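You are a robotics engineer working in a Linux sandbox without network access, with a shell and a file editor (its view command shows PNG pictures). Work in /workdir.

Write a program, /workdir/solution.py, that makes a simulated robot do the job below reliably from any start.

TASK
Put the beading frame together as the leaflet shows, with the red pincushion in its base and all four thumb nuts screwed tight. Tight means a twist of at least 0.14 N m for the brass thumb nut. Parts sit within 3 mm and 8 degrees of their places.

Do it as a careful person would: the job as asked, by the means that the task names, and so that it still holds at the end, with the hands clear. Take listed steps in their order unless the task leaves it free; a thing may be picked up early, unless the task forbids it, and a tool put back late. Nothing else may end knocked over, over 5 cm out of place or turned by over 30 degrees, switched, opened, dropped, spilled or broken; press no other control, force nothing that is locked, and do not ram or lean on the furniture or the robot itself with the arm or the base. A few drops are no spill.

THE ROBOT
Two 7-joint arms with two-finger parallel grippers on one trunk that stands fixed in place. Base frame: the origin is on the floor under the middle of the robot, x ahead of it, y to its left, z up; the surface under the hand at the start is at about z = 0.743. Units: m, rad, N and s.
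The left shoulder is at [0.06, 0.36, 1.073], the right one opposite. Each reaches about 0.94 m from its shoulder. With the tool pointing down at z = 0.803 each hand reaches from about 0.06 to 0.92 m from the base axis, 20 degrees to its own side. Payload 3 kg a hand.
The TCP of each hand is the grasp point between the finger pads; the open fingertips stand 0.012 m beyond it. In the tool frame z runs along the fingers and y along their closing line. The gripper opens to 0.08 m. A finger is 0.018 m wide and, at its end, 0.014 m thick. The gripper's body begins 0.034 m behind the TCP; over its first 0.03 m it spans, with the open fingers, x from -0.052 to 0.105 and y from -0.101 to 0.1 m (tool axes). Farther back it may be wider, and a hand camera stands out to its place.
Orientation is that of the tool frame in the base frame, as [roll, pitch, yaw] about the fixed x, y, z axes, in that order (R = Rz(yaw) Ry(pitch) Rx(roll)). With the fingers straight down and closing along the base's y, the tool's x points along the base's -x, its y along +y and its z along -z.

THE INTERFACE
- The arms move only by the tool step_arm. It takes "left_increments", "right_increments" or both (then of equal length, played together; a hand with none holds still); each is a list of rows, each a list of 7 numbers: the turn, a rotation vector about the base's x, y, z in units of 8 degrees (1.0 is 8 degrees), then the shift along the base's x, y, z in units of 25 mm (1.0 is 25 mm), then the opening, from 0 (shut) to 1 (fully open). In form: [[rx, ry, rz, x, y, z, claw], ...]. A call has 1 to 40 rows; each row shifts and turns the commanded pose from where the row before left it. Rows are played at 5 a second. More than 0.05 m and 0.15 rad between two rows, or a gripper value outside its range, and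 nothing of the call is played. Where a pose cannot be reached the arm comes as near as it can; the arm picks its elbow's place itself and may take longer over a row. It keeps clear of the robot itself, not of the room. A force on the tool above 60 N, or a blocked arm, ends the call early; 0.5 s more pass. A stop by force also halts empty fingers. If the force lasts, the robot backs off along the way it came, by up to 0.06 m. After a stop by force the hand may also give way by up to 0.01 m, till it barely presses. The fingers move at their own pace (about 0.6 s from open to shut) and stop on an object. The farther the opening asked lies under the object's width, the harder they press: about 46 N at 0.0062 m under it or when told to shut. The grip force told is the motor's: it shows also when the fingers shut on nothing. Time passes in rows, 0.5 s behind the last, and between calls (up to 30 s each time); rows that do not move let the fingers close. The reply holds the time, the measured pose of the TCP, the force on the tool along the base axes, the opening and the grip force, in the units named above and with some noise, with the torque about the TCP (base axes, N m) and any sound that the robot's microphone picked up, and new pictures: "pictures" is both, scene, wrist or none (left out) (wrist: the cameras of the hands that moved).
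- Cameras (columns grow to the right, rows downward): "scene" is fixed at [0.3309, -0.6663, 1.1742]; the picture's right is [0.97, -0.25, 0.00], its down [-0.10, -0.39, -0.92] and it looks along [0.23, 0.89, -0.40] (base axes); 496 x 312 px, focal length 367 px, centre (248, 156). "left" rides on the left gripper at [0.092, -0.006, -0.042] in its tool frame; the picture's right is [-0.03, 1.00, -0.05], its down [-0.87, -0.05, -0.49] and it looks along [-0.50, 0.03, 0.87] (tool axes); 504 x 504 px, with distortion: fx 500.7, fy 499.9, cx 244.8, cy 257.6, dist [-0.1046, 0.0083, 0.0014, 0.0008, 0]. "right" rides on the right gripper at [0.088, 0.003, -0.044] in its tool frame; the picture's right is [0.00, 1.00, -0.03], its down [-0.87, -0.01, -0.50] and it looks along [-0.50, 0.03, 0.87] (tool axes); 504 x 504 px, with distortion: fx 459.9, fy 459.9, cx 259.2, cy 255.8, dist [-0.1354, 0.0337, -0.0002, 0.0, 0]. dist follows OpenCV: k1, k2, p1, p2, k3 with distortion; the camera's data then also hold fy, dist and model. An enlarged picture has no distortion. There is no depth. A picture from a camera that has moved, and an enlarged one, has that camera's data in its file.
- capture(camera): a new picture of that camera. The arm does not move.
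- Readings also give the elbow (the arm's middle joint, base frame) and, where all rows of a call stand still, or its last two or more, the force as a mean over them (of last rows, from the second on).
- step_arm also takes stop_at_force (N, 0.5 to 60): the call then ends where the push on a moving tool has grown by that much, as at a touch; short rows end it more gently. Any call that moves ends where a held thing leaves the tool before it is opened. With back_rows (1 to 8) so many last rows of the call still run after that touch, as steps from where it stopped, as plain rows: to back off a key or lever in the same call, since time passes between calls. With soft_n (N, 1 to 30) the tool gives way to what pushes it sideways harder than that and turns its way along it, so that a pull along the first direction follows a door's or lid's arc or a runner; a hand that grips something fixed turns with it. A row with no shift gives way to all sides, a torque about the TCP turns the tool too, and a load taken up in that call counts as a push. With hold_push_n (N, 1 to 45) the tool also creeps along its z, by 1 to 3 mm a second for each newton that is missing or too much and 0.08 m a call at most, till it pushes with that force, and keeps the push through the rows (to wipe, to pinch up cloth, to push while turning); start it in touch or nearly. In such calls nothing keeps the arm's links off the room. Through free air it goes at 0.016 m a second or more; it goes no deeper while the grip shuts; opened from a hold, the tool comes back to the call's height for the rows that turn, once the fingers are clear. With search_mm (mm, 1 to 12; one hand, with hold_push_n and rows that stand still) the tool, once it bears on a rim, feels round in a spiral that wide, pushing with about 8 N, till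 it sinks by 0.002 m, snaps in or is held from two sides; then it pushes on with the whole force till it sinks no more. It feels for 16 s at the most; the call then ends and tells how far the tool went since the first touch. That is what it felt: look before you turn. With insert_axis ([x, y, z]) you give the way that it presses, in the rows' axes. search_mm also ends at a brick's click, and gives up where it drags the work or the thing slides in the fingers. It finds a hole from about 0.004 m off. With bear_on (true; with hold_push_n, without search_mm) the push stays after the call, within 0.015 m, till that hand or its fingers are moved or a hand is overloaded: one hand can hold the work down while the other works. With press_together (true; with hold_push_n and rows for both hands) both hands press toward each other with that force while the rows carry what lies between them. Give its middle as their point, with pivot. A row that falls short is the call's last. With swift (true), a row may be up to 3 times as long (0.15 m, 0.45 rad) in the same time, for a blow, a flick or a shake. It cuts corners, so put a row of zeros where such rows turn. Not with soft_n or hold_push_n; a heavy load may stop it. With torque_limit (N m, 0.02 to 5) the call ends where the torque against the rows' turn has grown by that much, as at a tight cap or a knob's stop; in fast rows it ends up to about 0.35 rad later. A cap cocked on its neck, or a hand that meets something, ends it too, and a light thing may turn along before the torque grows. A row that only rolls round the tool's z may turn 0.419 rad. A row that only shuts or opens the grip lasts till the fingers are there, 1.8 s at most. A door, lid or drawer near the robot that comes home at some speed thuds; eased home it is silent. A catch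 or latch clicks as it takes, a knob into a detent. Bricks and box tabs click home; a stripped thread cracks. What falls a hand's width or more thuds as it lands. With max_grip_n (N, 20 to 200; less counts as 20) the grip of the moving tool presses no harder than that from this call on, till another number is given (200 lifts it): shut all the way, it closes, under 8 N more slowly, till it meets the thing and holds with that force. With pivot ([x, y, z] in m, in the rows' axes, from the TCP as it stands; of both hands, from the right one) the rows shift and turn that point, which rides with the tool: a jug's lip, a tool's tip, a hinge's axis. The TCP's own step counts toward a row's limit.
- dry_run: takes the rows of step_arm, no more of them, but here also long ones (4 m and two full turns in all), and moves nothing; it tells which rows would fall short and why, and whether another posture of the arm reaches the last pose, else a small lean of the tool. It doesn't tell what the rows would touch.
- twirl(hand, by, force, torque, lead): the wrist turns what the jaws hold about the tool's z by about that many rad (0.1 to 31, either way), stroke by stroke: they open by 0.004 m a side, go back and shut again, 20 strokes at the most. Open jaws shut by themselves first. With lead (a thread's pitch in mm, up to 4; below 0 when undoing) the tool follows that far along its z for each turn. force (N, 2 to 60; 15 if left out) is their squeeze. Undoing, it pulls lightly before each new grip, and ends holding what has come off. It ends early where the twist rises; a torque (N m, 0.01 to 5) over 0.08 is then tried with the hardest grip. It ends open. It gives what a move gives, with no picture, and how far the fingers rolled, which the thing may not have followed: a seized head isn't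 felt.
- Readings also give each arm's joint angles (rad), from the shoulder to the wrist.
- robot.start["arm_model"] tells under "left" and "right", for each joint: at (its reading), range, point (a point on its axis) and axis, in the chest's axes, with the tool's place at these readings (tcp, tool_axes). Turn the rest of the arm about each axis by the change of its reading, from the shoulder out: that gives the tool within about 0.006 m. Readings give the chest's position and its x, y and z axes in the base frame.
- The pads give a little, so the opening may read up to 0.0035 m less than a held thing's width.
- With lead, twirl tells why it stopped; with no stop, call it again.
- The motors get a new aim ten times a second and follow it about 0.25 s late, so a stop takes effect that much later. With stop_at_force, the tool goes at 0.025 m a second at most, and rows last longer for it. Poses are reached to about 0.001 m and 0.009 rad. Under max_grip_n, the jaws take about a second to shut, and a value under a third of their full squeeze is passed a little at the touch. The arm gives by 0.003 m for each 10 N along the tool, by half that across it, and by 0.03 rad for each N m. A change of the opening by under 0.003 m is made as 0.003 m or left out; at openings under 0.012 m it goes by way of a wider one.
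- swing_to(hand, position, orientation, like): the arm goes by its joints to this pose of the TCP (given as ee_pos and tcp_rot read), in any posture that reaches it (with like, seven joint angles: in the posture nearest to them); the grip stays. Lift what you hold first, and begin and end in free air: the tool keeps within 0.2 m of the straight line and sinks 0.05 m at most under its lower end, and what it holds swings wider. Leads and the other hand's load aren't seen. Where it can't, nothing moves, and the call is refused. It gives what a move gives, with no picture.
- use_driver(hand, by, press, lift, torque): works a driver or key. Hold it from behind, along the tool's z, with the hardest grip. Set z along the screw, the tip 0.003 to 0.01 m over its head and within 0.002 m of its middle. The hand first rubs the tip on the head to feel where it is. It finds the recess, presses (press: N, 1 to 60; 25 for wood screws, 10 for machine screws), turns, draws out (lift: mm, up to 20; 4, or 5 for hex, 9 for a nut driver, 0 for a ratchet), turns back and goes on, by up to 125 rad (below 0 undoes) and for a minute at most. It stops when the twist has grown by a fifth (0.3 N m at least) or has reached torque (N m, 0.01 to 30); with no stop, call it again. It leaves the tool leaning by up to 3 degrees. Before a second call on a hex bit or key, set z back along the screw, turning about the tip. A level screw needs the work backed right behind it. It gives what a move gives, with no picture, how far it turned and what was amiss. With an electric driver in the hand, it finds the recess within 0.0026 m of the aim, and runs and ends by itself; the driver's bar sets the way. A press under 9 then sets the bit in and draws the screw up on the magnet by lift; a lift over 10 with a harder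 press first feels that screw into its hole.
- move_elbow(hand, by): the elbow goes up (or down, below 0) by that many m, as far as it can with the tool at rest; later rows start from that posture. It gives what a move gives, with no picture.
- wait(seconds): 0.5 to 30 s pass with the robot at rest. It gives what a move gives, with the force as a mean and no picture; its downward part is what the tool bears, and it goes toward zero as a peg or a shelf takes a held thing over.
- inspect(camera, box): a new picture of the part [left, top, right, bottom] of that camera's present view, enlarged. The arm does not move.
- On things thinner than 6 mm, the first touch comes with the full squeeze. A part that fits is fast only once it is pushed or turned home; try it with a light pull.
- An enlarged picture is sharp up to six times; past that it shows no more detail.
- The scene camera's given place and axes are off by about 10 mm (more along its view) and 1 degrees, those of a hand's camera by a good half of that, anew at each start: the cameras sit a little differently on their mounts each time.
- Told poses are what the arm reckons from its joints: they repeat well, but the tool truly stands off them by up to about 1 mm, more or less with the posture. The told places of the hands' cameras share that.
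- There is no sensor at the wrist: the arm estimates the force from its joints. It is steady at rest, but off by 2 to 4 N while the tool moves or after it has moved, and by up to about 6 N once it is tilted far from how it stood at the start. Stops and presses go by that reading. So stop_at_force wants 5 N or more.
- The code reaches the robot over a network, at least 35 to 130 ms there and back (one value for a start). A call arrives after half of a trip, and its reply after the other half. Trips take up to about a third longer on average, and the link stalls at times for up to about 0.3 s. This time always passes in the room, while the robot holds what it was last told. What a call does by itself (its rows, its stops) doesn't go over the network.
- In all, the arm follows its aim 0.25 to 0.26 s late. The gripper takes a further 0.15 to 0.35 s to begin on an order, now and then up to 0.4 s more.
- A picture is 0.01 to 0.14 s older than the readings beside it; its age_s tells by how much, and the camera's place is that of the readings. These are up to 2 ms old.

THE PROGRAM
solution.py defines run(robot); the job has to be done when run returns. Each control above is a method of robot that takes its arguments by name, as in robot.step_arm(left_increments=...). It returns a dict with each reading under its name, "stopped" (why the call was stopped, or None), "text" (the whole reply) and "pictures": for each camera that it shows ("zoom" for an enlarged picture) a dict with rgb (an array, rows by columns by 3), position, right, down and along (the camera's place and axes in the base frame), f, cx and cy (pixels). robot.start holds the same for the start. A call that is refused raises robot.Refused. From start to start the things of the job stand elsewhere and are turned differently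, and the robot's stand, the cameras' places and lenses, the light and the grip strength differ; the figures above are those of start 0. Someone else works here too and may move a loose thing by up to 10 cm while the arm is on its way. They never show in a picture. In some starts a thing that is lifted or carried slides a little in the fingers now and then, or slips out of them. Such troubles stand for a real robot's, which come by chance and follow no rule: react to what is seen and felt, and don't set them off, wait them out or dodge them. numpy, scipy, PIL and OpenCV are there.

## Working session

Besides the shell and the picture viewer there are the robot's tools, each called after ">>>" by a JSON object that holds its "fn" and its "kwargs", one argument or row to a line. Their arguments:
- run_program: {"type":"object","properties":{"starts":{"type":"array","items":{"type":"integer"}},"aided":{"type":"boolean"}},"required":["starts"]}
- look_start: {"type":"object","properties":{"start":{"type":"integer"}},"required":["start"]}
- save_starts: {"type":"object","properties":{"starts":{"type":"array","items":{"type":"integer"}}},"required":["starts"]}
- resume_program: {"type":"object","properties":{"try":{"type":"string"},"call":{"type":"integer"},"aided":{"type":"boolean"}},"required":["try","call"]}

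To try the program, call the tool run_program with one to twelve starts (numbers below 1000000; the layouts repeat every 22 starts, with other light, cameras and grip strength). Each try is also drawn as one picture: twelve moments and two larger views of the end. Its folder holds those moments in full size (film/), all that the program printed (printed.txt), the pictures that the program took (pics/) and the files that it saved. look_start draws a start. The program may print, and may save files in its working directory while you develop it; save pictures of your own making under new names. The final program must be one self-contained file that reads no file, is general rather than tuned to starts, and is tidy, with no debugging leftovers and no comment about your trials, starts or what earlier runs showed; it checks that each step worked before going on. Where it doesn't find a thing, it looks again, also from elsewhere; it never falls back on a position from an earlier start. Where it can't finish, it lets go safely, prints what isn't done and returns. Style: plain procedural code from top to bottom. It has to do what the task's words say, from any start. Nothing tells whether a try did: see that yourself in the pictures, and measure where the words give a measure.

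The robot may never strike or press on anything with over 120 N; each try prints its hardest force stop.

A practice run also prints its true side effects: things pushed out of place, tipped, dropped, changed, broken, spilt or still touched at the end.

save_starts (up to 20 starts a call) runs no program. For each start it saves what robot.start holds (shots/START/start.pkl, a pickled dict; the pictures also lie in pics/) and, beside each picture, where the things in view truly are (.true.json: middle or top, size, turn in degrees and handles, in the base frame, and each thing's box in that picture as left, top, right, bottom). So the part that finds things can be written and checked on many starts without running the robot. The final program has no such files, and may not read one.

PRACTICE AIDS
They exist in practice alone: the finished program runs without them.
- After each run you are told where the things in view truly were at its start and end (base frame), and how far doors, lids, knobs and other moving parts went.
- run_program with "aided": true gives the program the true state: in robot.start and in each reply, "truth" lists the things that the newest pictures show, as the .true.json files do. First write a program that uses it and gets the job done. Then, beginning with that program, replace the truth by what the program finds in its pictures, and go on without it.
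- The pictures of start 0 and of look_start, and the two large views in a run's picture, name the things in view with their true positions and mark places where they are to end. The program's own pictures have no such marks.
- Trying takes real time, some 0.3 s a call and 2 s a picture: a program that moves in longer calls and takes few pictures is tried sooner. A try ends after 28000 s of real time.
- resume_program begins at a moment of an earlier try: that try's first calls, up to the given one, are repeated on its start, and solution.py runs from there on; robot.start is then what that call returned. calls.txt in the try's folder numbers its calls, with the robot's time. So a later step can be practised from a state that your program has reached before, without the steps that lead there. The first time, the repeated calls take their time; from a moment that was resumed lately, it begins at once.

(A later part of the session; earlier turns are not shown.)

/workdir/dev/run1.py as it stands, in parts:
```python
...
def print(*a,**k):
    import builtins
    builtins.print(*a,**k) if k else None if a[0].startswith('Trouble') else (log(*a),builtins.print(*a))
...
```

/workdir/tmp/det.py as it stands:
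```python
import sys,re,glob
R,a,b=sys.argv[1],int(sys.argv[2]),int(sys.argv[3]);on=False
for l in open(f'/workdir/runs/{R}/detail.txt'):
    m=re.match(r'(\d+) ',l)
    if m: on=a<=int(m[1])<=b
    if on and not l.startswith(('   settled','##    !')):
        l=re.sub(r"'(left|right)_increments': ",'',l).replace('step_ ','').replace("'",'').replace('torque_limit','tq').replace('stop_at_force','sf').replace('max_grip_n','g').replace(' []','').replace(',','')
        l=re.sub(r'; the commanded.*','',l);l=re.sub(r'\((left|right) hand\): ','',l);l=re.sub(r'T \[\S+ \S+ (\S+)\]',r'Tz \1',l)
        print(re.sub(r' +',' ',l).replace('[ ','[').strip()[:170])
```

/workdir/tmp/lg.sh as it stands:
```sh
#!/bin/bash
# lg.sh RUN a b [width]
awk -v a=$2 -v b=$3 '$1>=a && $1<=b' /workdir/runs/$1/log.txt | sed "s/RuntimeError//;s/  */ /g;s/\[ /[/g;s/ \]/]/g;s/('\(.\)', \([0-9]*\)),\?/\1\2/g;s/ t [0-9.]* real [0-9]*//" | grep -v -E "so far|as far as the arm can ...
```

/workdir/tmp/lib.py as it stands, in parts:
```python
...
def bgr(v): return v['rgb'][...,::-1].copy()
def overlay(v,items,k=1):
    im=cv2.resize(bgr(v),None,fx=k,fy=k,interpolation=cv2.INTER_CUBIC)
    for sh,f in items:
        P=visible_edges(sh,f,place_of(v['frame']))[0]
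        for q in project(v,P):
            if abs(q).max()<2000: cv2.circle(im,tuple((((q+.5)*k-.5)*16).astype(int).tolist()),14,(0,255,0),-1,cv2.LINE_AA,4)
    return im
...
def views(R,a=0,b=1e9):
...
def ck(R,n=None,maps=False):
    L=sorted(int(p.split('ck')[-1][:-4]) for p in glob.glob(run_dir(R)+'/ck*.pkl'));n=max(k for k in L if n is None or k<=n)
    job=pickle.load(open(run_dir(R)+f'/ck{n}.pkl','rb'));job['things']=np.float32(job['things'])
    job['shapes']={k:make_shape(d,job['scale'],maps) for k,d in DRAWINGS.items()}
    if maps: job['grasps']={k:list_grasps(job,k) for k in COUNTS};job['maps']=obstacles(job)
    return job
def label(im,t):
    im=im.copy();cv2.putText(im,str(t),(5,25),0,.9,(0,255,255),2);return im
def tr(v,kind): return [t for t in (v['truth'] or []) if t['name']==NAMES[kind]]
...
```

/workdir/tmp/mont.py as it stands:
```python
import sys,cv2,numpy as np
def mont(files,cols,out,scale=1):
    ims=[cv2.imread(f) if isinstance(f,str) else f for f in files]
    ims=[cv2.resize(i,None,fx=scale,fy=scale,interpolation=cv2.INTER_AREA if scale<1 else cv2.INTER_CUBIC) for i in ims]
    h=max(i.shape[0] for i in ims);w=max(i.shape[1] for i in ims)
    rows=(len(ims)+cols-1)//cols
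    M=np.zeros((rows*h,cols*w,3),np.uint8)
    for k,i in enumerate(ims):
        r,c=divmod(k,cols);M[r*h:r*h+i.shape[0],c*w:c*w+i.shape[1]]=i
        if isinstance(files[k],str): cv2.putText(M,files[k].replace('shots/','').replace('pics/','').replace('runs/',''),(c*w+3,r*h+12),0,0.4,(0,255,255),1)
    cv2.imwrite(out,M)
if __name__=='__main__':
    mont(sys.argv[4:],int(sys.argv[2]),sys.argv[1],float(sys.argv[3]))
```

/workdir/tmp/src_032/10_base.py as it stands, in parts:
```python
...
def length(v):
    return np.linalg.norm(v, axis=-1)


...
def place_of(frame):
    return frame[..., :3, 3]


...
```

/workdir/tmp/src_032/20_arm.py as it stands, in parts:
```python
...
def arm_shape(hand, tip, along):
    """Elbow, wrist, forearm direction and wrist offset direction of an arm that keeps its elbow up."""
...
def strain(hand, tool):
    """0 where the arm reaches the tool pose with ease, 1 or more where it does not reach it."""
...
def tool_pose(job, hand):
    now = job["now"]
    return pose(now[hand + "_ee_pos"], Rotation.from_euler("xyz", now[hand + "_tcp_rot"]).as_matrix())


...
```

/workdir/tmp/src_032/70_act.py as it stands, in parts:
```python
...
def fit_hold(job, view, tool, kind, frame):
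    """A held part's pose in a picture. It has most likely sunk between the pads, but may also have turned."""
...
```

```bash
cd /workdir && tmp/lg.sh 033_start110 440 670 130; tmp/lg.sh 033_start110 1170 1300 130; cd tmp; cat > q10.py <<'E'
from lib import *
R='033_start110';V=views(R,480,1225);job=ck(R,546);sh=job['shapes']
N=[n for n,v in V.items() if 500<n<600 and v['held'] and v['open'].mean()>0 ]
print(N,list(V)[-8:])
I=[label(cv2.resize(overlay(V[n],[(sh['slat'],V[n]['tool']@V[n]['held']['frame'])]),(300,300)),n) for n in N[:13]]+[label(cv2.resize(bgr(V[n]),(300,300)),n) for n in list(V)[-7:]]
cv2.imwrite('a.png',np.vstack([np.hstack(I[k:k+5]) for k in range(0,20,5)]))
E
python3 q10.py
```

```text
443 sits [1.2 0. -0.4] [0.2 0.2 -0.3] 0.63
453 examine slat [-0. -0.2 -1.1] tilt 0 0.72
453 TAKE slat left [550.7 410.8 769.1] cost 0.9 tilt 8 open 27 
464 hold [0. -0.2 0.2] [-0. -0. -0.] 0.84 w 0.0214
465 DROP slat [556.9 363.8 856.1]
466 ! heard: thud
467 TROUBLE ('the slat left the fingers')
482 stock [623.7 154.7 767.4] 0.9313 [s76 r71 r65 n72 n68 n67 n62]
494 examine slat [-0.2 -0.2 -0.4] tilt 1 0.73
494 TAKE slat left [574.3 367.1 768.7] cost 1.7 tilt 30 open 36 
504 hold [5.9 -0. -1.7] [-0. -7.4 0.] 0.62 w 0.0223
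513 seat [599.8 69.8 827.5] [0.9 0. -0.4] [0. 0. -0.2] 0.49 0.52 tilt 23
517 hold [0. -0. 0.1] [-0. -0. -0.] 0.43 w 0.0223
545 ! the left tool went since the first touch: [-0.0027, -0.0044, 0.0002]
545 lower [-1.9 -4.9 23.4] [-0.1 -0.3 0.4]
546 TROUBLE ('the slat did not go home')
555 seat [599.9 69.9 827.8] [1. 0.1 -0.1] [0. 0. -0.3] 0.49 0.51 tilt 23
559 hold [8.6 0. 2.5] [-0. 8.8 0.] 0.69 w 0.0223
582 ! the left tool went since the first touch: [0.0045, -0.0035, -0.0029]
582 lower [5.7 -4.2 20.2] [-0.1 -1. 1.2]
583 TROUBLE ('the slat did not go home')
592 seat [599.4 69.9 827.7] [0.5 0.2 -0.3] [-0. 0. -0.2] 0.64 0.69 tilt 31
596 hold [-2.9 0. 6.6] [-0. -0.4 0.] 0.55 w 0.0223
599 ! the left tool went since the first touch: [-0.0017, -0.0053, -0.0007]
599 lower [-0.4 -5.8 14.6] [-0. -0. -0.2]
600 TROUBLE ('the slat did not go home')
605 hold [-1.9 0. -3.2] [-0. 0. 0.] 0.58 w 0.0223
626 examine slat [0.4 6.3 0.6] tilt 0 0.71
626 TAKE slat right [430.5 246.3 756.9] cost 0.7 tilt 0 open 36 
636 hold [0. -0.1 0.8] [0. -0. 0.] 0.83 w 0.0212
645 seat [600.3 70.3 828.9] [1.5 0.6 1.] [-0. 0. 0.1] 0.59 0.71 tilt 0
648 hold [0. 0.2 -0.3] [-0. 0. 0.] 0.88 w 0.0212
655 lower [-0.2 0.3 -0.7] [0.1 -0.3 0.2]
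663 sits [2.1 0.8 0.8] [0.3 0.2 -0.] 0.64
1172 examine nut [-0.2 -0.3 -0.9] tilt 0 0.66
1172 TAKE nut left [534.7 -239.2 756.1] cost 0.5 tilt 7 open 38 
1182 hold [-0. -0.1 -0.1] [0. 0. 0.] 0.63 w 0.0231
1183 DROP nut [641.5 -10.7 891.7]
1184 ! heard: thud
1185 TROUBLE ('the nut left the fingers')
1200 stock [624.6 155.8 767.4] 0.9313 [n76 n54]
1216 examine nut [-0.6 -0.5 1.6] tilt 180 0.48
1216 TAKE nut left [651.2 13.4 757.7] cost 12.2 tilt 45 open 38 stopover
1222 TROUBLE ('something kept the fingers from the nut')
1236 examine nut [0.1 -0.1 0.] tilt 180 0.44
1236 TAKE nut left [651. 13.4 757.7] cost 13.0 tilt 45 open 38 stopover
1246 TROUBLE ('something kept the fingers from the nut')
1259 examine nut [0.2 0. -0.1] tilt 180 0.48
1259 TAKE nut left [651.3 13.4 757.6] cost 16.3 tilt 45 open 38 stopover
1269 TROUBLE ('something kept the fingers from the nut')
1283 examine nut [0.1 0.1 1.] tilt 180 0.47
1283 TAKE nut right [652.1 13.5 758.6] cost 18.9 tilt 45 open 38 stopover
1291 TROUBLE ('something kept the fingers from the nut')
[504, 508, 509, 512, 513, 517, 550, 551, 554, 555, 559, 587, 588, 591, 592, 596] [1191, 1194, 1197, 1200, 1207, 1213, 1216, 1219]
```

View /workdir/tmp/a.png

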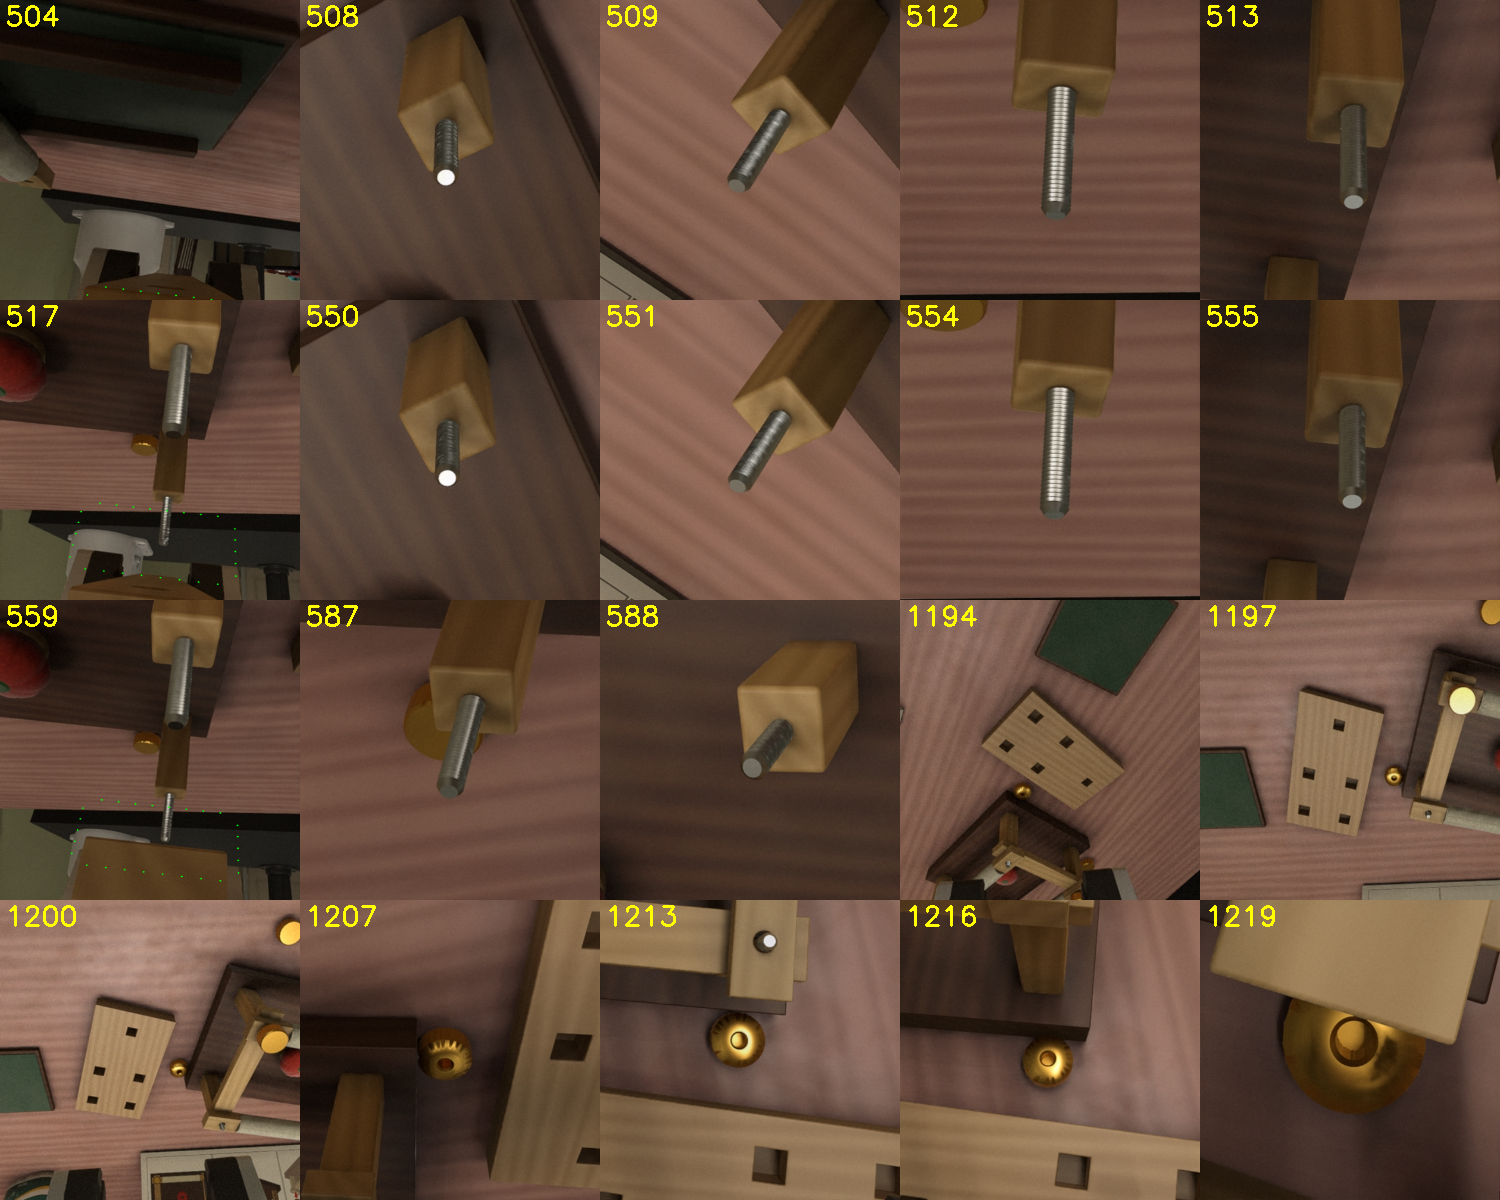

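```bash
cd /workdir && for s in 112 127 129; do f=runs/033_start$s/detail.txt; grep -B60 "left the tool" $f | grep -E "TAKE" | tail -1 | cut -c1-70; grep -v "^##" $f | grep -B1 "left the tool" | sed -E "s/_increments//; s/ F .*//; s/  */ /g" | cut -c1-100; grep -A60 "left the tool" $f | grep -E "TAKE" | head -1 | cut -c1-70; done; tmp/lg.sh 033_start112 1340 1432 200; python3 tmp/det.py 033_start112 1422 1431 | cut -c1-200; tmp/lg.sh 033_start116 180 470 130
```

```text
## TAKE roller left [560.7 314.8 766. ] cost 0.4 tilt 7 open 36 
687 1117.7 step_ l {'left': 6} [559.9 314.8 825.9]
690 1121.1 step_ l {'left': 6} [610.6 248.7 876.6]
## TAKE roller left [589.9 264.8 766.2] cost 1.3 tilt 8 open 36 stopov
## TAKE leg right [633.7 -98.3 779.2] cost 3.1 tilt 37 open 33 
493 816.9 step_ r {'right': 1, 'max_grip_n': 200} [633.9 -97.5 779.8]
494 818.7 step_ r {'right': 6} [633.5 -97.7 837.2]
## TAKE nut right [ 733.3 -364.8  762.9] cost 0.4 tilt 0 open 39 
722 1014.3 step_ r {'right': 1, 'max_grip_n': 200} [ 733.2 -364.6 762.6]
723 1016.3 step_ r {'right': 6} [ 733.5 -364.5 823.1]
## TAKE nut right [ 723.8 -400.5  748.6] cost 50.3 tilt 180 open 50000
1343 nut right [-0.9 0.5 -0.5] gap 0.7 turned 49.7 tilt 0 L4.2:1 L4.2:3 L4.2:-1 L4.2:4 L4.2:4 L4.2:0 L0.4:-2 2 L4.2:1 1 L4.2:1 3 L4.2:2 3 L1.3:1 -2 L0.6:1 12 14 15 15 23 37 24
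1358 examine nut [-0.3 0.4 0.2] tilt 180 0.39
1358 TAKE nut right [762.2 -187.2 749.] cost 9.9 tilt 30 open 40 stopover
1365 TROUBLE ('something kept the fingers from the nut')
1381 examine nut [0.1 -0.4 -0.2] tilt 180 0.50
1381 TAKE nut right [762.5 -188.6 748.2] cost 11.8 tilt 45 open 40 stopover
1388 TROUBLE ('something kept the fingers from the nut')
1403 examine nut [0. 0.3 0.1] tilt 180 0.44
1403 TAKE nut right [761.8 -187.2 749.] cost 13.0 tilt 30 open 40 stopover
1414 hold [0.1 0. 0.2] [-0. 0. 0.] 0.58 w 0.0244
1419 hold [-0.1 -0. 0.1] [0. 0. -0.] 0.68 w 0.0244
1425 ! right hand out of reach, approached as far as the arm can: row 34 (row 34: the arm would meet the other arm; short by 0.007 m and 0.087 rad)
1427 TROUBLE ('the right hand did not get there: out of reach')
1431 TROUBLE ('the right hand did not get there: out of reach')
1422 2439.5 r {1} [398.1 193.6 747.4] F [3.8 2.7 0.9] Tz 0.04 w 0.0345
1423 2441.1 r {5} [398.9 193.8 807.3] F [4.0 1.8 0.1] Tz -0.02 w 0.0345
1424 2451.0 r {1} [398.7 194. 807. ] F [4.0 1.6 0.0] Tz -0.03 w 0.08
1425 2459.8 r {38} [251.6 218.5 904.4] F [3.5 0.3 -0.8] Tz -0.27 w 0.08 [right hand out of reach approached as far as the arm can: row 34 (row 34: the arm would meet the 
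1426 2460.7 move_ r {hand: right by: 0.4} [251.5 218.5 904.4] F [3.4 0.2 -0.8] Tz -0.25 w 0.08 [right hand out of reach approached as far as the arm can: row 1]
1427 2461.6 r {4} [251.6 218.5 904.4] F [3.4 0.3 -0.8] Tz -0.26 w 0.08 [right hand out of reach approached as far as the arm can: row 1 (row 1: the arm would meet the oth
## TROUBLE RuntimeError(the right hand did not get there: out of reach)
1428 2470.5 r {1} [251.5 218.5 904.4] F [3.4 0.5 -0.6] Tz -0.25 w 0.08
1429 2471.4 r {4} [251.5 218.5 904.4] F [3.4 0.4 -0.7] Tz -0.25 w 0.08 [right hand out of reach approached as far as the arm can: row 1 (row 1: the arm would meet the oth
1430 2472.3 move_ r {hand: right by: 0.4} [251.5 218.5 904.4] F [3.4 0.4 -0.6] Tz -0.25 w 0.08 [right hand out of reach approached as far as the arm can: row 1]
1431 2473.2 r {4} [251.6 218.5 904.4] F [3.4 0.3 -0.6] Tz -0.26 w 0.08 [right hand out of reach approached as far as the arm can: row 1 (row 1: the arm would meet the oth
## TROUBLE RuntimeError(the right hand did not get there: out of reach)
183 examine leg [-1.1 -0.3 0.7] tilt 0 0.56
183 TAKE leg right [736.8 -120.2 811.2] cost 0.8 tilt 0 open 34 
196 hold [-0. 0.3 -0.4] [-0. -0. 0.] 0.61 w 0.0191
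197 DROP leg [755.4 -94.9 865.8]
199 TROUBLE ('the leg left the fingers')
211 stock [663.6 55.9 759.1] 0.9922 [l68 l68 l66 l64 s77 s76 r77 r74 n71 n69 n57 n46]
221 examine leg [0.6 0.9 -0.1] tilt 1 0.51
221 TAKE leg right [746.3 -174.7 811.1] cost 0.8 tilt 1 open 34 
233 hold [0. -0.1 0.3] [0. 0. -0.] 0.78 w 0.0191
243 seat [739.6 -27.9 759.8] [-1.2 0.4 0.7] [0. -0. -0.] 0.66 0.54 tilt 0
248 hold [0. -0. -0.2] [0. 0. -0.] 0.75 w 0.0191
250 ! the right tool went since the first touch: [0.0038, -0.0009, -0.0057]
250 ! stopped in row 4 (right hand): it sank and bears again, or is held from two sides; the commanded pose is now the measured on
250 lower [3.7 -0.2 19.5] [-0.1 -0.1 -0.3]
251 TROUBLE ('the leg did not go home')
261 seat [739.8 -27.8 759.4] [-1. 0.5 0.3] [0. -0. 0.] 0.61 0.58 tilt 0
266 hold [0. 0.1 2.] [0. 0. 0.] 0.73 w 0.0187
298 ! the right tool went since the first touch: [0.0018, -0.0062, 0.0001]
298 lower [1.7 -6.2 -0.] [0.5 -0.5 -0.4]
319 stock [667.6 52.9 759.1] 0.9922 [l68 l66 l51 s86 s82 r77 r74 n71 n69 n57 n46]
319 sits [-0.2 0.8 0.1] [0. 0.1 -0.6] 0.50
337 examine leg [0.2 0.2 0.9] tilt 0 0.54
337 TAKE leg left [682. -127.2 808.7] cost 0.8 tilt 15 open 34 
350 hold [0. -0.6 0.2] [0. -0. -0.] 0.78 w 0.0198
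358 seat [721.5 154.2 760.2] [-0.3 0.8 1.1] [-0. 0. -0.] 0.60 0.66 tilt 15
361 hold [0. 0.3 0.1] [-0. -0. 0.] 0.51 w 0.0198
363 lower [0.3 0.1 -0.3] [0.1 -0.1 0.]
372 sits [0.1 1. 1.2] [-0.1 -0.1 -0.5] 0.47
390 examine leg [0.3 0.8 0.2] tilt 1 0.50
390 TAKE leg right [691.3 -183.9 811.3] cost 0.8 tilt 1 open 34 
399 hold [0. -0.3 -0.2] [0. 0. -0.] 0.83 w 0.0191
409 seat [593.1 140.9 758.7] [-0.4 1.2 -0.4] [-0. 0. -0.] 0.68 0.59 tilt 0
414 hold [0. 0.1 2.7] [0. 0. -0.] 0.74 w 0.0187
421 lower [0. -0.2 1.1] [0.5 0.3 0.3]
430 sits [-0.6 1.1 0.3] [-0. -0. 1.2] 0.49
442 examine leg [-0. 0.5 -0.8] tilt 90 0.45
442 reconsidered
464 stock [668.1 53.3 759.1] 0.9922 [l55 s86 s82 r77 r74 n71 n69 n57 n46]
464 TROUBLE ('the leg cannot be brought to its place')
```

```bash
cd /workdir && tmp/lg.sh 033_start127 400 650 130; cd tmp; cat > q11.py <<'E'
from lib import *
I=[]
def add(R,ns,ckn):
    V=views(R,min(ns)-12,max(ns));job=ck(R,ckn)
    for n in ns:
        v=V[max(k for k in V if k<=n)];I.append(label(cv2.resize(overlay(v,[(job['shapes']['leg'],p['frame']) for p in job['loose'] if p['kind']=='leg']),(380,380)),v['n']))
    print(R,ns,[(t['centre'],t['tilt']) for t in tr(v,'leg') if t['tilt']>5])
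add('033_start116',(211,243),211);add('033_start116',(442,464),442)
add('033_start127',(422,436),425);add('033_start127',(449,461),449);add('033_start127',(475,486),475);add('033_start127',(506,517),510)
cv2.imwrite('a.png',np.vstack([np.hstack(I[k:k+4]) for k in range(0,12,4)]))
E
python3 q11.py
```

```text
407 hold [-0. 0. -0.1] [0. -0. 0.] 0.89 w 0.0179
408 DROP leg [635.8 -99.4 866.6]
410 TROUBLE ('the leg left the fingers')
422 stock [720.8 57.4 773.8] 0.9480 [l31 s81 s81 r76 r75 n76 n76 n73 n73]
435 examine leg [1.2 -1.3 -1.] tilt 90 0.20
449 stock [721.2 56.9 773.8] 0.9480 [l42 s81 s81 r76 r75 n80 n77 n76 n76]
449 TROUBLE ('the leg is not where it was seen')
462 examine leg [1.4 2.3 -0.] tilt 82 0.22
475 stock [720.7 57.6 773.8] 0.9480 [l36 s81 s81 r76 r75 n77 n76 n76 n75]
475 TROUBLE ('the leg is not where it was seen')
485 examine leg [2.2 -4.3 -7.5] tilt 74 0.38
485 TAKE leg right [633.7 -98.3 779.2] cost 3.1 tilt 37 open 33 
494 ! stopped in row 6 (right hand): the held thing left the tool; the commanded pose is now the measured one
494 TROUBLE ('the leg left the fingers')
507 stock [721. 57.5 773.8] 0.9480 [l40 s81 s81 r76 r75 n77 n76 n76 n72]
517 examine leg [0.5 -1.4 -0.] tilt 86 0.20
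530 stock [720.8 58.1 773.8] 0.9480 [s81 s81 r76 r75 n77 n76 n76 n75]
530 TROUBLE ('the leg is not where it was seen')
561 stock [720.9 57.3 773.8] 0.9480 [s81 s80 r76 r75 n79 n77 n72 n71]
573 stock [721.1 57.5 773.8] 0.9480 [l30 s81 s80 r76 r75 n79 n77 n77 n75]
586 examine leg [-0. -1.2 -0.8] tilt 90 0.27
598 stock [721.1 57.5 773.8] 0.9480 [l33 s81 s80 r76 r75 n79 n78 n77 n77]
598 TROUBLE ('the leg is not where it was seen')
608 examine leg [0.1 2.5 -0.5] tilt 89 0.22
623 stock [721.1 57.5 773.8] 0.9480 [l36 s81 s80 r76 r75 n77 n76 n75 n74]
623 TROUBLE ('the leg is not where it was seen')
635 examine leg [0.4 -1.1 -0.6] tilt 90 0.22
647 stock [721.1 57.5 773.8] 0.9480 [s81 s80 r76 r75 n76 n76 n76 n70]
647 TROUBLE ('the leg is not where it was seen')
033_start116 (211, 243) [([0.749, -0.06, 0.768], 80)]
033_start116 (442, 464) [([0.79, -0.07, 0.744], 90)]
033_start127 (422, 436) []
033_start127 (449, 461) []
033_start127 (475, 486) []
033_start127 (506, 517) []
```

View /workdir/tmp/a.png

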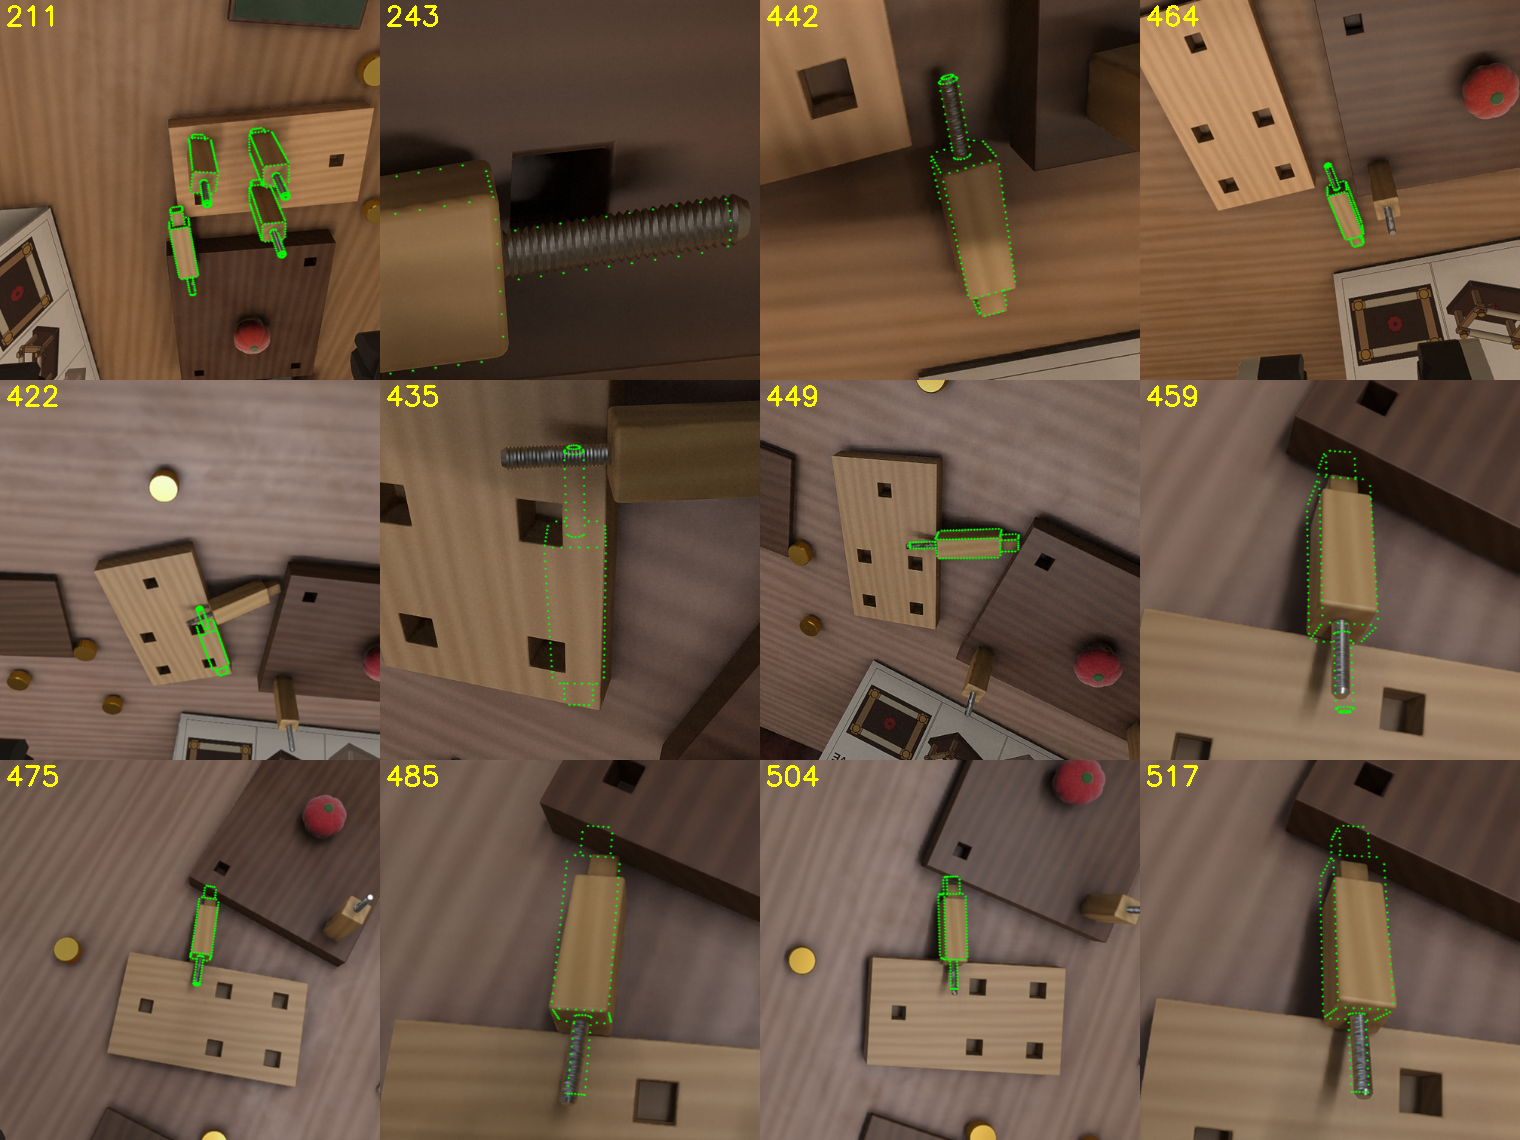

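```bash
cd /workdir && tmp/lg.sh 033_start129 455 490 110;  tmp/lg.sh 033_start129 575 610 110; tmp/lg.sh 033_start129 710 790 110; tmp/lg.sh 033_start129 900 985 110; tmp/lg.sh 033_start129 1150 1600 110 | cut -c1-110; cd tmp;  python3 det.py 033_start129 720 723 | cut -c1-100; cat > q12.py <<'E'
from lib import *
job=ck('033_start112',1431);T=tool_pose(job,'right');print(T,arm_shape('right',place_of(T),T[:3,2])[:2],job['now']['left_elbow'],job['now']['left_ee_pos'],job['now']['right_elbow'],strain('right',T))
V=views('033_start129',1150,1300);print(list(V))
I=[label(cv2.resize(bgr(v),(250,250)),n) for n,v in V.items() if v['f']>700][:24]
cv2.imwrite('a.png',np.vstack([np.hstack(I[k:k+6]) for k in range(0,24,6)]))
last=None
for n,v in views('033_start129',700,1600).items():
    t=[(x['centre'],x['tilt']) for x in tr(v,'nut') if length(np.array(x['centre'][:2])-(.81,-.08))<.03]
    if t and t!=last: print(n,t);last=t
E
python3 q12.py
```

```text
459 examine slat [-0. 0.1 -0.2] tilt 0 0.81
459 TAKE slat left [677.7 267.2 777.6] cost 0.7 tilt 15 open 37 
467 TROUBLE ('something kept the fingers from the slat')
477 examine slat [0.1 -0.1 0.] tilt 0 0.79
477 TAKE slat left [685.1 251.2 777.6] cost 2.6 tilt 15 open 37 
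486 hold [-0. -0.2 0.1] [0. 0. -0.] 0.87 w 0.0228
487 DROP slat [693. 219.5 870.3]
488 ! heard: thud
489 TROUBLE ('the slat left the fingers')
584 examine roller [-7.7 0.7 0.1] tilt 0 0.75
584 TAKE roller left [758.1 312.2 783.7] cost 2.1 tilt 17 open 31 
589 TROUBLE ('something kept the fingers from the roller')
600 examine roller [0. 0.1 -0.5] tilt 180 0.74
600 TAKE roller left [756.7 311.6 783.3] cost 2.7 tilt 15 open 31 
609 hold [0. -0.1 -0.4] [-0.1 0. 0.] 0.75 w 0.0211
714 examine nut [0.8 -0.4 -1.6] tilt 0 0.66
714 TAKE nut right [733.3 -364.8 762.9] cost 0.4 tilt 0 open 39 
723 ! stopped in row 6 (right hand): the held thing left the tool; the commanded pose is now the measured one
723 TROUBLE ('the nut left the fingers')
736 stock [761.1 17.8 774.2] 0.9777 [n76 n76 n76 n67]
746 examine nut [0.1 0. 1.9] tilt 180 0.49
746 TAKE nut right [723.8 -400.5 748.6] cost 50.3 tilt 180 open 50000 
746 TROUBLE ('the nut lies otherwise than it seemed')
757 examine nut [0.1 0. -0.4] tilt 0 0.70
757 TAKE nut right [752.5 -311.6 763.] cost 0.3 tilt 0 open 39 
767 hold [-0. 0.1 0.1] [-0. -0. 0.] 0.90 w 0.0244
773 seat [687.5 -67.8 861.9] [-0.3 -0.2 0.7] [0. 0. 0.] 0.53 0.60 tilt 0
776 hold [-0. -0.2 0.] [0. -0. -0.] 0.91 w 0.0244
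783 lower [0.3 0.4 -0.5] [-0.2 0.4 -0.]
785 started 3.7
900 DROP nut [610.1 -233.9 907.4]
901 ! heard: thud
902 TROUBLE ('the nut left the fingers')
914 stock [761.1 17.8 774.2] 0.9777 [n68 n45 n39]
927 examine nut [0.1 -0. 2.] tilt 180 0.47
927 TAKE nut right [724.2 -400.3 748.5] cost 50.8 tilt 165 open 50000 
927 TROUBLE ('the nut lies otherwise than it seemed')
937 examine nut [-0.3 -0.5 2.6] tilt 180 0.58
937 TAKE nut right [678. -290.8 758.4] cost 50.7 tilt 165 open 50000 
937 TROUBLE ('the nut lies otherwise than it seemed')
949 examine nut [0. -0.2 -0.1] tilt 180 0.53
949 TAKE nut right [678.6 -291.3 772.7] cost 9.0 tilt 30 open 39 stopover
961 hold [0.7 0. 1.1] [0. -0. -0.] 0.97 w 0.0244
966 hold [0.4 0. -0.4] [0. 0. -0.] 0.96 w 0.0244
1152 examine nut [-0. 0.2 0.1] tilt 180 0.45
1152 TAKE nut right [726. -401.1 765.1] cost 9.9 tilt 30 open 39 stopover
1169 stock [761.1 17.8 774.2] 0.9777 [n75 n54]
1169 TROUBLE ('the nut has moved')
1186 examine nut [-0. -0.2 -0.4] tilt 0 0.70
1186 TAKE nut right [648.4 -387.3 765.] cost 2.0 tilt 15 open 39 
1196 TROUBLE ('something kept the fingers from the nut')
1210 examine nut [0.3 -0. 0.4] tilt 0 0.73
1210 TAKE nut right [647.8 -385.9 765.2] cost 1.9 tilt 23 open 39 
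1223 hold [-0.2 -0.3 0.4] [0. 0. -0.] 0.79 w 0.0242
1229 seat [813.6 -81.5 861.8] [-0.6 -0. 0.7] [0. 0. 0.] 0.68 0.67 tilt 22
1232 hold [-5.6 0. -4.9] [-0. -0.8 -0.] 0.95 w 0.0242
1236 lower [0.5 0.4 2.2] [0.1 -0.1 -0.1]
1237 started 1.6
1258 stock [760. 17.9 774.2] 0.9777 [n54]
1258 TROUBLE ('the nut is not to be seen on its stud')
1264 TROUBLE ('the nut does not sit in its place')
1276 stock [760.3 17.9 774.2] 0.9777 [n54 n36]
1290 examine nut [0.3 -0.2 0.1] tilt 180 0.56
1290 TAKE nut right [796.8 -435.1 764.6] cost 9.7 tilt 45 open 39 stopover
1303 hold [-0.5 0.1 0.5] [-0. 0. -0.] 0.64 w 0.0245
1308 hold [0.7 0. 1.3] [-0. -0. -0.] 0.63 w 0.0245
1330 examine nut [6.2 -2. 0.7] tilt 89 0.54
1330 TAKE nut left [522.3 -5.9 763.7] cost 4.5 tilt 44 open 39 
1339 hold [-1.1 0. 1.2] [-0. -0. 0.] 0.61 w 0.0244
1347 seat [834. 102.5 861.5] [-0. -0.5 0.3] [0. 0. 0.] 0.62 0.69 tilt 45
1351 hold [-0. 0. -0.] [-0. -0. 0.] 0.68 w 0.0244
1354 lower [0.6 -0.2 0.6] [-0. 0.1 0.1]
1355 started 0.8
1370 nut left [-0.5 -0.1 0.1] gap 6.8 turned 0.8 tilt 15
1537 nut left [-2.8 -1.3 0.5] gap 0.7 turned 46.3 tilt 15 L2.4:3 L2.4:1 L2.4:0 L2.4:8 L2.4:2 L2.4:-5 L2.4:-12 
1548 examine nut [0.1 -0.4 -2.] tilt 80 0.02
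1570 stock [756.7 19. 774.2] 0.9777 []
1570 TROUBLE ('the nut is not where it was seen')
1570 where it was seen")
1570 peak MB 280 cpu 187
720 1011.5 r {1 sf: 10} [733.2 -364.4 787.1] F [1.8 1.5 0.5] Tz 0.0 w 0.04
721 1013.1 r {1 sf: 10} [733.3 -364.6 762.4] F [0.8 -0.3 0.9] Tz 0.18 w 0.04
722 1014.3 r {1 g: 200} [733.2 -364.6 762.6] F [0.4 -0.2 0.8] Tz 0.2 w 0.0244
723 1016.3 r {6} [733.5 -364.5 823.1] F [0.9 0.8 -0.9] Tz 0.09 w 0.0 [stopped in row 6 the held thin
## TROUBLE RuntimeError(the nut left the fingers)
[[ 0.341 -0.873  0.35   0.252]
 [-0.817 -0.459 -0.348  0.218]
 [ 0.464 -0.168 -0.87   0.904]
 [ 0.     0.     0.     1.   ]] (array([ 0.107, -0.131,  1.301]), array([0.176, 0.209, 1.116])) [-0.0121, 0.368, 1.3909] [0.3097, 0.3802, 1.4997] [0.26, -0.1569, 1.2332] 0.0
[1152, 1156, 1160, 1163, 1166, 1169, 1176, 1181, 1186, 1191, 1202, 1207, 1210, 1213, 1223, 1226, 1229, 1232, 1243, 1246, 1249, 1252, 1255, 1258, 1261, 1264, 1267, 1270, 1273, 1276, 1281, 1286, 1290, 1295]Traceback (most recent call last):
  File "/workdir/tmp/q12.py", line 5, in <module>
    cv2.imwrite('a.png',np.vstack([np.hstack(I[k:k+6]) for k in range(0,24,6)]))
                        ~~~~~~~~~^^^^^^^^^^^^^^^^^^^^^^^^^^^^^^^^^^^^^^^^^^^^^^
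    return _nx.concatenate(arrs, 0, dtype=dtype, casting=casting)
           ~~~~~~~~~~~~~~~^^^^^^^^^^^^^^^^^^^^^^^^^^^^^^^^^^^^^^^
ValueError: all the input array dimensions except for the concatenation axis must match exactly, but along dimension 1, the array at index 0 has size 1500 and the array at index 3 has size 750
```

View /workdir/tmp/a.png

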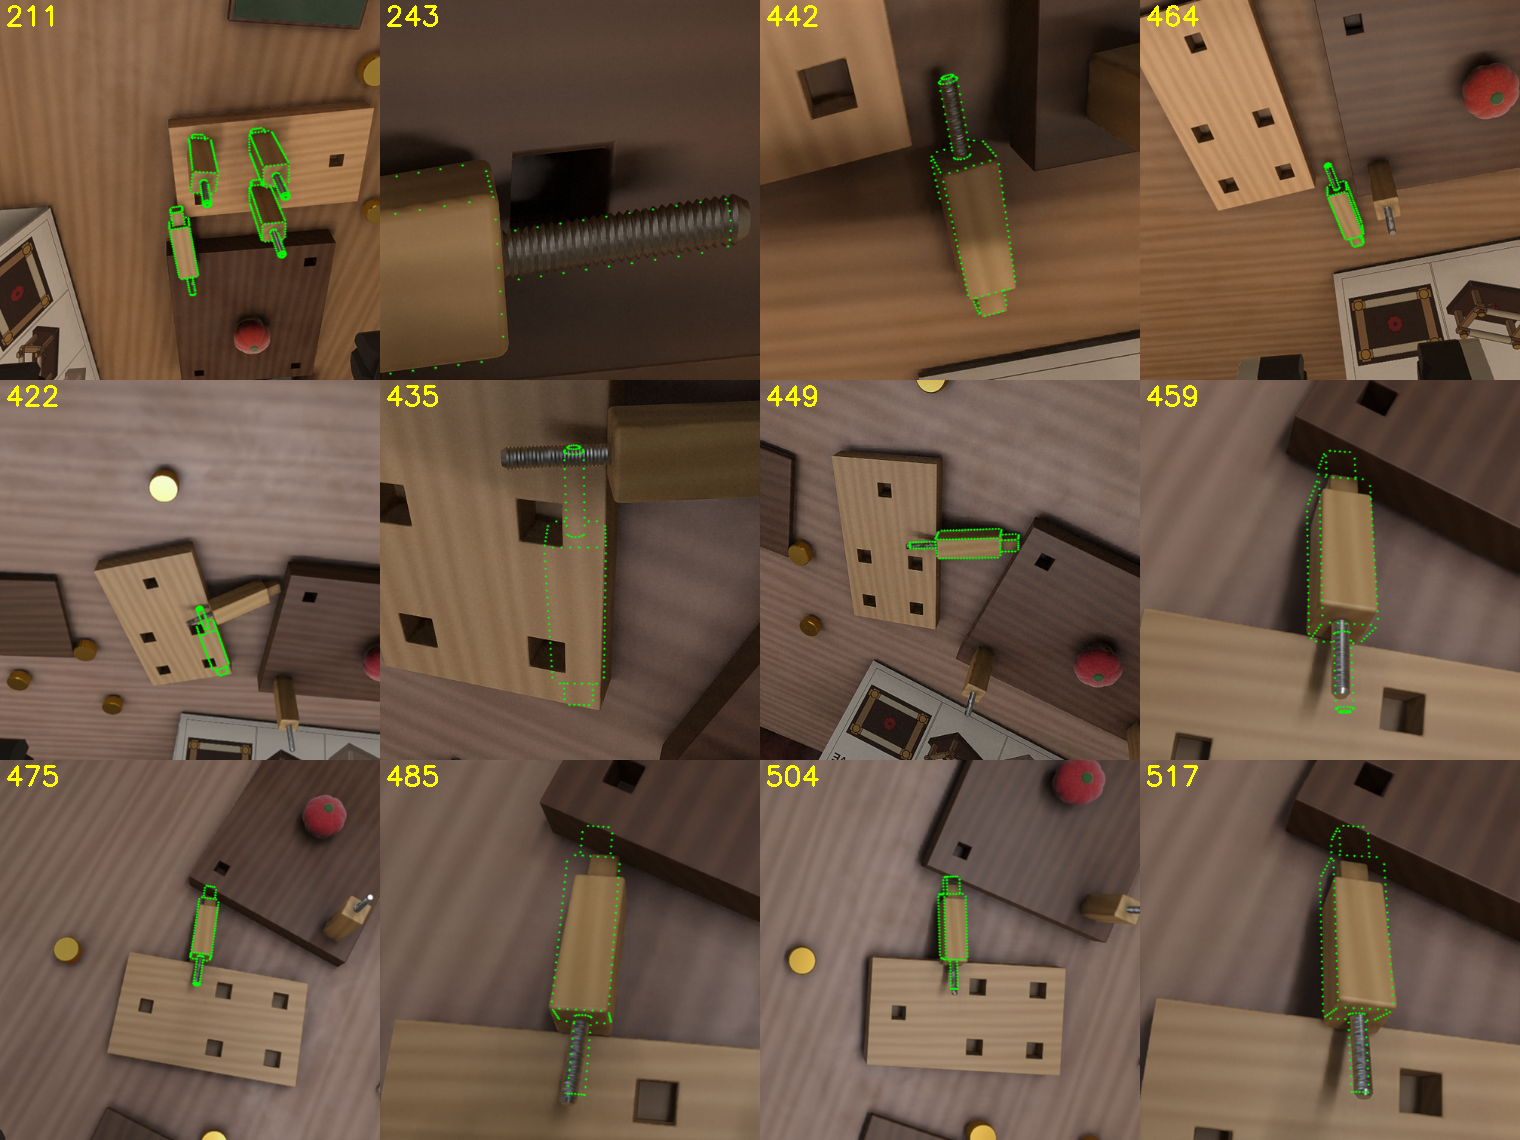

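```bash
cd /workdir/tmp; cat > q12.py <<'E'
from lib import *
job=ck('033_start129',1223);sh=job['shapes']['nut']
V=views('033_start129',1150,1300)
f1=job['held']['frame'];f2=fit_hold(job,V[1232],V[1232]['tool'],'nut',V[1232]['tool']@f1)[0]
I=[overlay(V[1223],[(sh,V[1223]['tool']@f1)]),overlay(V[1232],[(sh,V[1232]['tool']@f1)]),overlay(V[1232],[(sh,f2)])]+[label(bgr(V[n]),n) for n in(1243,1246,1261,1152,1156)]
I=[cv2.resize(i,(330,330)) for i in I]
cv2.imwrite('a.png',np.vstack([np.hstack(I[k:k+4]) for k in range(0,8,4)]))
for c in((.81,-.08),(.75,-.42)):
  last=None
  for n,v in V.items():
    t=[(x['centre'],x['tilt']) for x in tr(v,'nut') if length(np.array(x['centre'][:2])-c)<.07]
    if t and t!=last: print(n,t);last=t
E
python3 q12.py; python3 det.py 033_start129 1233 1239 | cut -c1-120;  python3 det.py 033_start129 464 466 | cut -c1-120; python3 det.py 033_start129 587 589 | cut -c1-120
```

```text
1233 1971.5 r {1 sf: 8} [819.1 -80.6 880.1] F [0.4 -0.2 -1.9] Tz -0.01 w 0.0242
1234 1972.3 r {1 sf: 8} [819. -80.6 880. ] F [0.5 -0.5 -2.0] Tz 0.01 w 0.0242
1235 1973.1 r {1 sf: 8} [819. -79.3 879.5] F [1.5 -0.6 -1.9] Tz -0.01 w 0.0242
1236 1974.3 r {1 sf: 8} [819.5 -79.1 877.8] F [0.3 0.0 0.0] Tz -0.1 w 0.0242 ["stopped in row 1 the force on the tool ch
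## lower [0.5 0.4 2.2] [0.1 -0.1 -0.1]
1237 1978.9 r {20 g: 20} [815.1 -86.6 877.9] F [1.1 1.5 1.5] Tz -0.05 w 0.0245
## started 1.6
1238 1980.1 r {1} [814.7 -86.7 876.7] F [0.9 1.1 -0.3] Tz -0.11 w 0.0344
1239 1981.9 r {5} [814.1 -87.7 936.2] F [1.0 2.7 -1.7] Tz -0.06 w 0.0344
464 674.7 l {1 sf: 10} [678.3 266.6 802.1] F [-1.7 0.9 1.7] Tz -0.08 w 0.0375
465 675.5 l {1 sf: 10} [677.5 267.6 802.1] F [-0.4 -0.8 1.3] Tz -0.06 w 0.0375
466 677.5 l {1 sf: 10} [677.7 268. 781.5] F [-2.1 -1.6 3.1] Tz 0.06 w 0.0375 ["stopped in row 1 the force on the tool ch
588 837.1 l {2 sf: 10} [763. 315.8 808.9] F [-1.1 -1.2 3.2] Tz -0.03 w 0.0301 ["stopped in row 2 the force on the tool c
589 838.0 l {1} [769.6 322.8 841.3] F [-1.6 1.3 1.1] Tz -0.02 w 0.0301
## TROUBLE RuntimeError(something kept the fingers from the roller)
```

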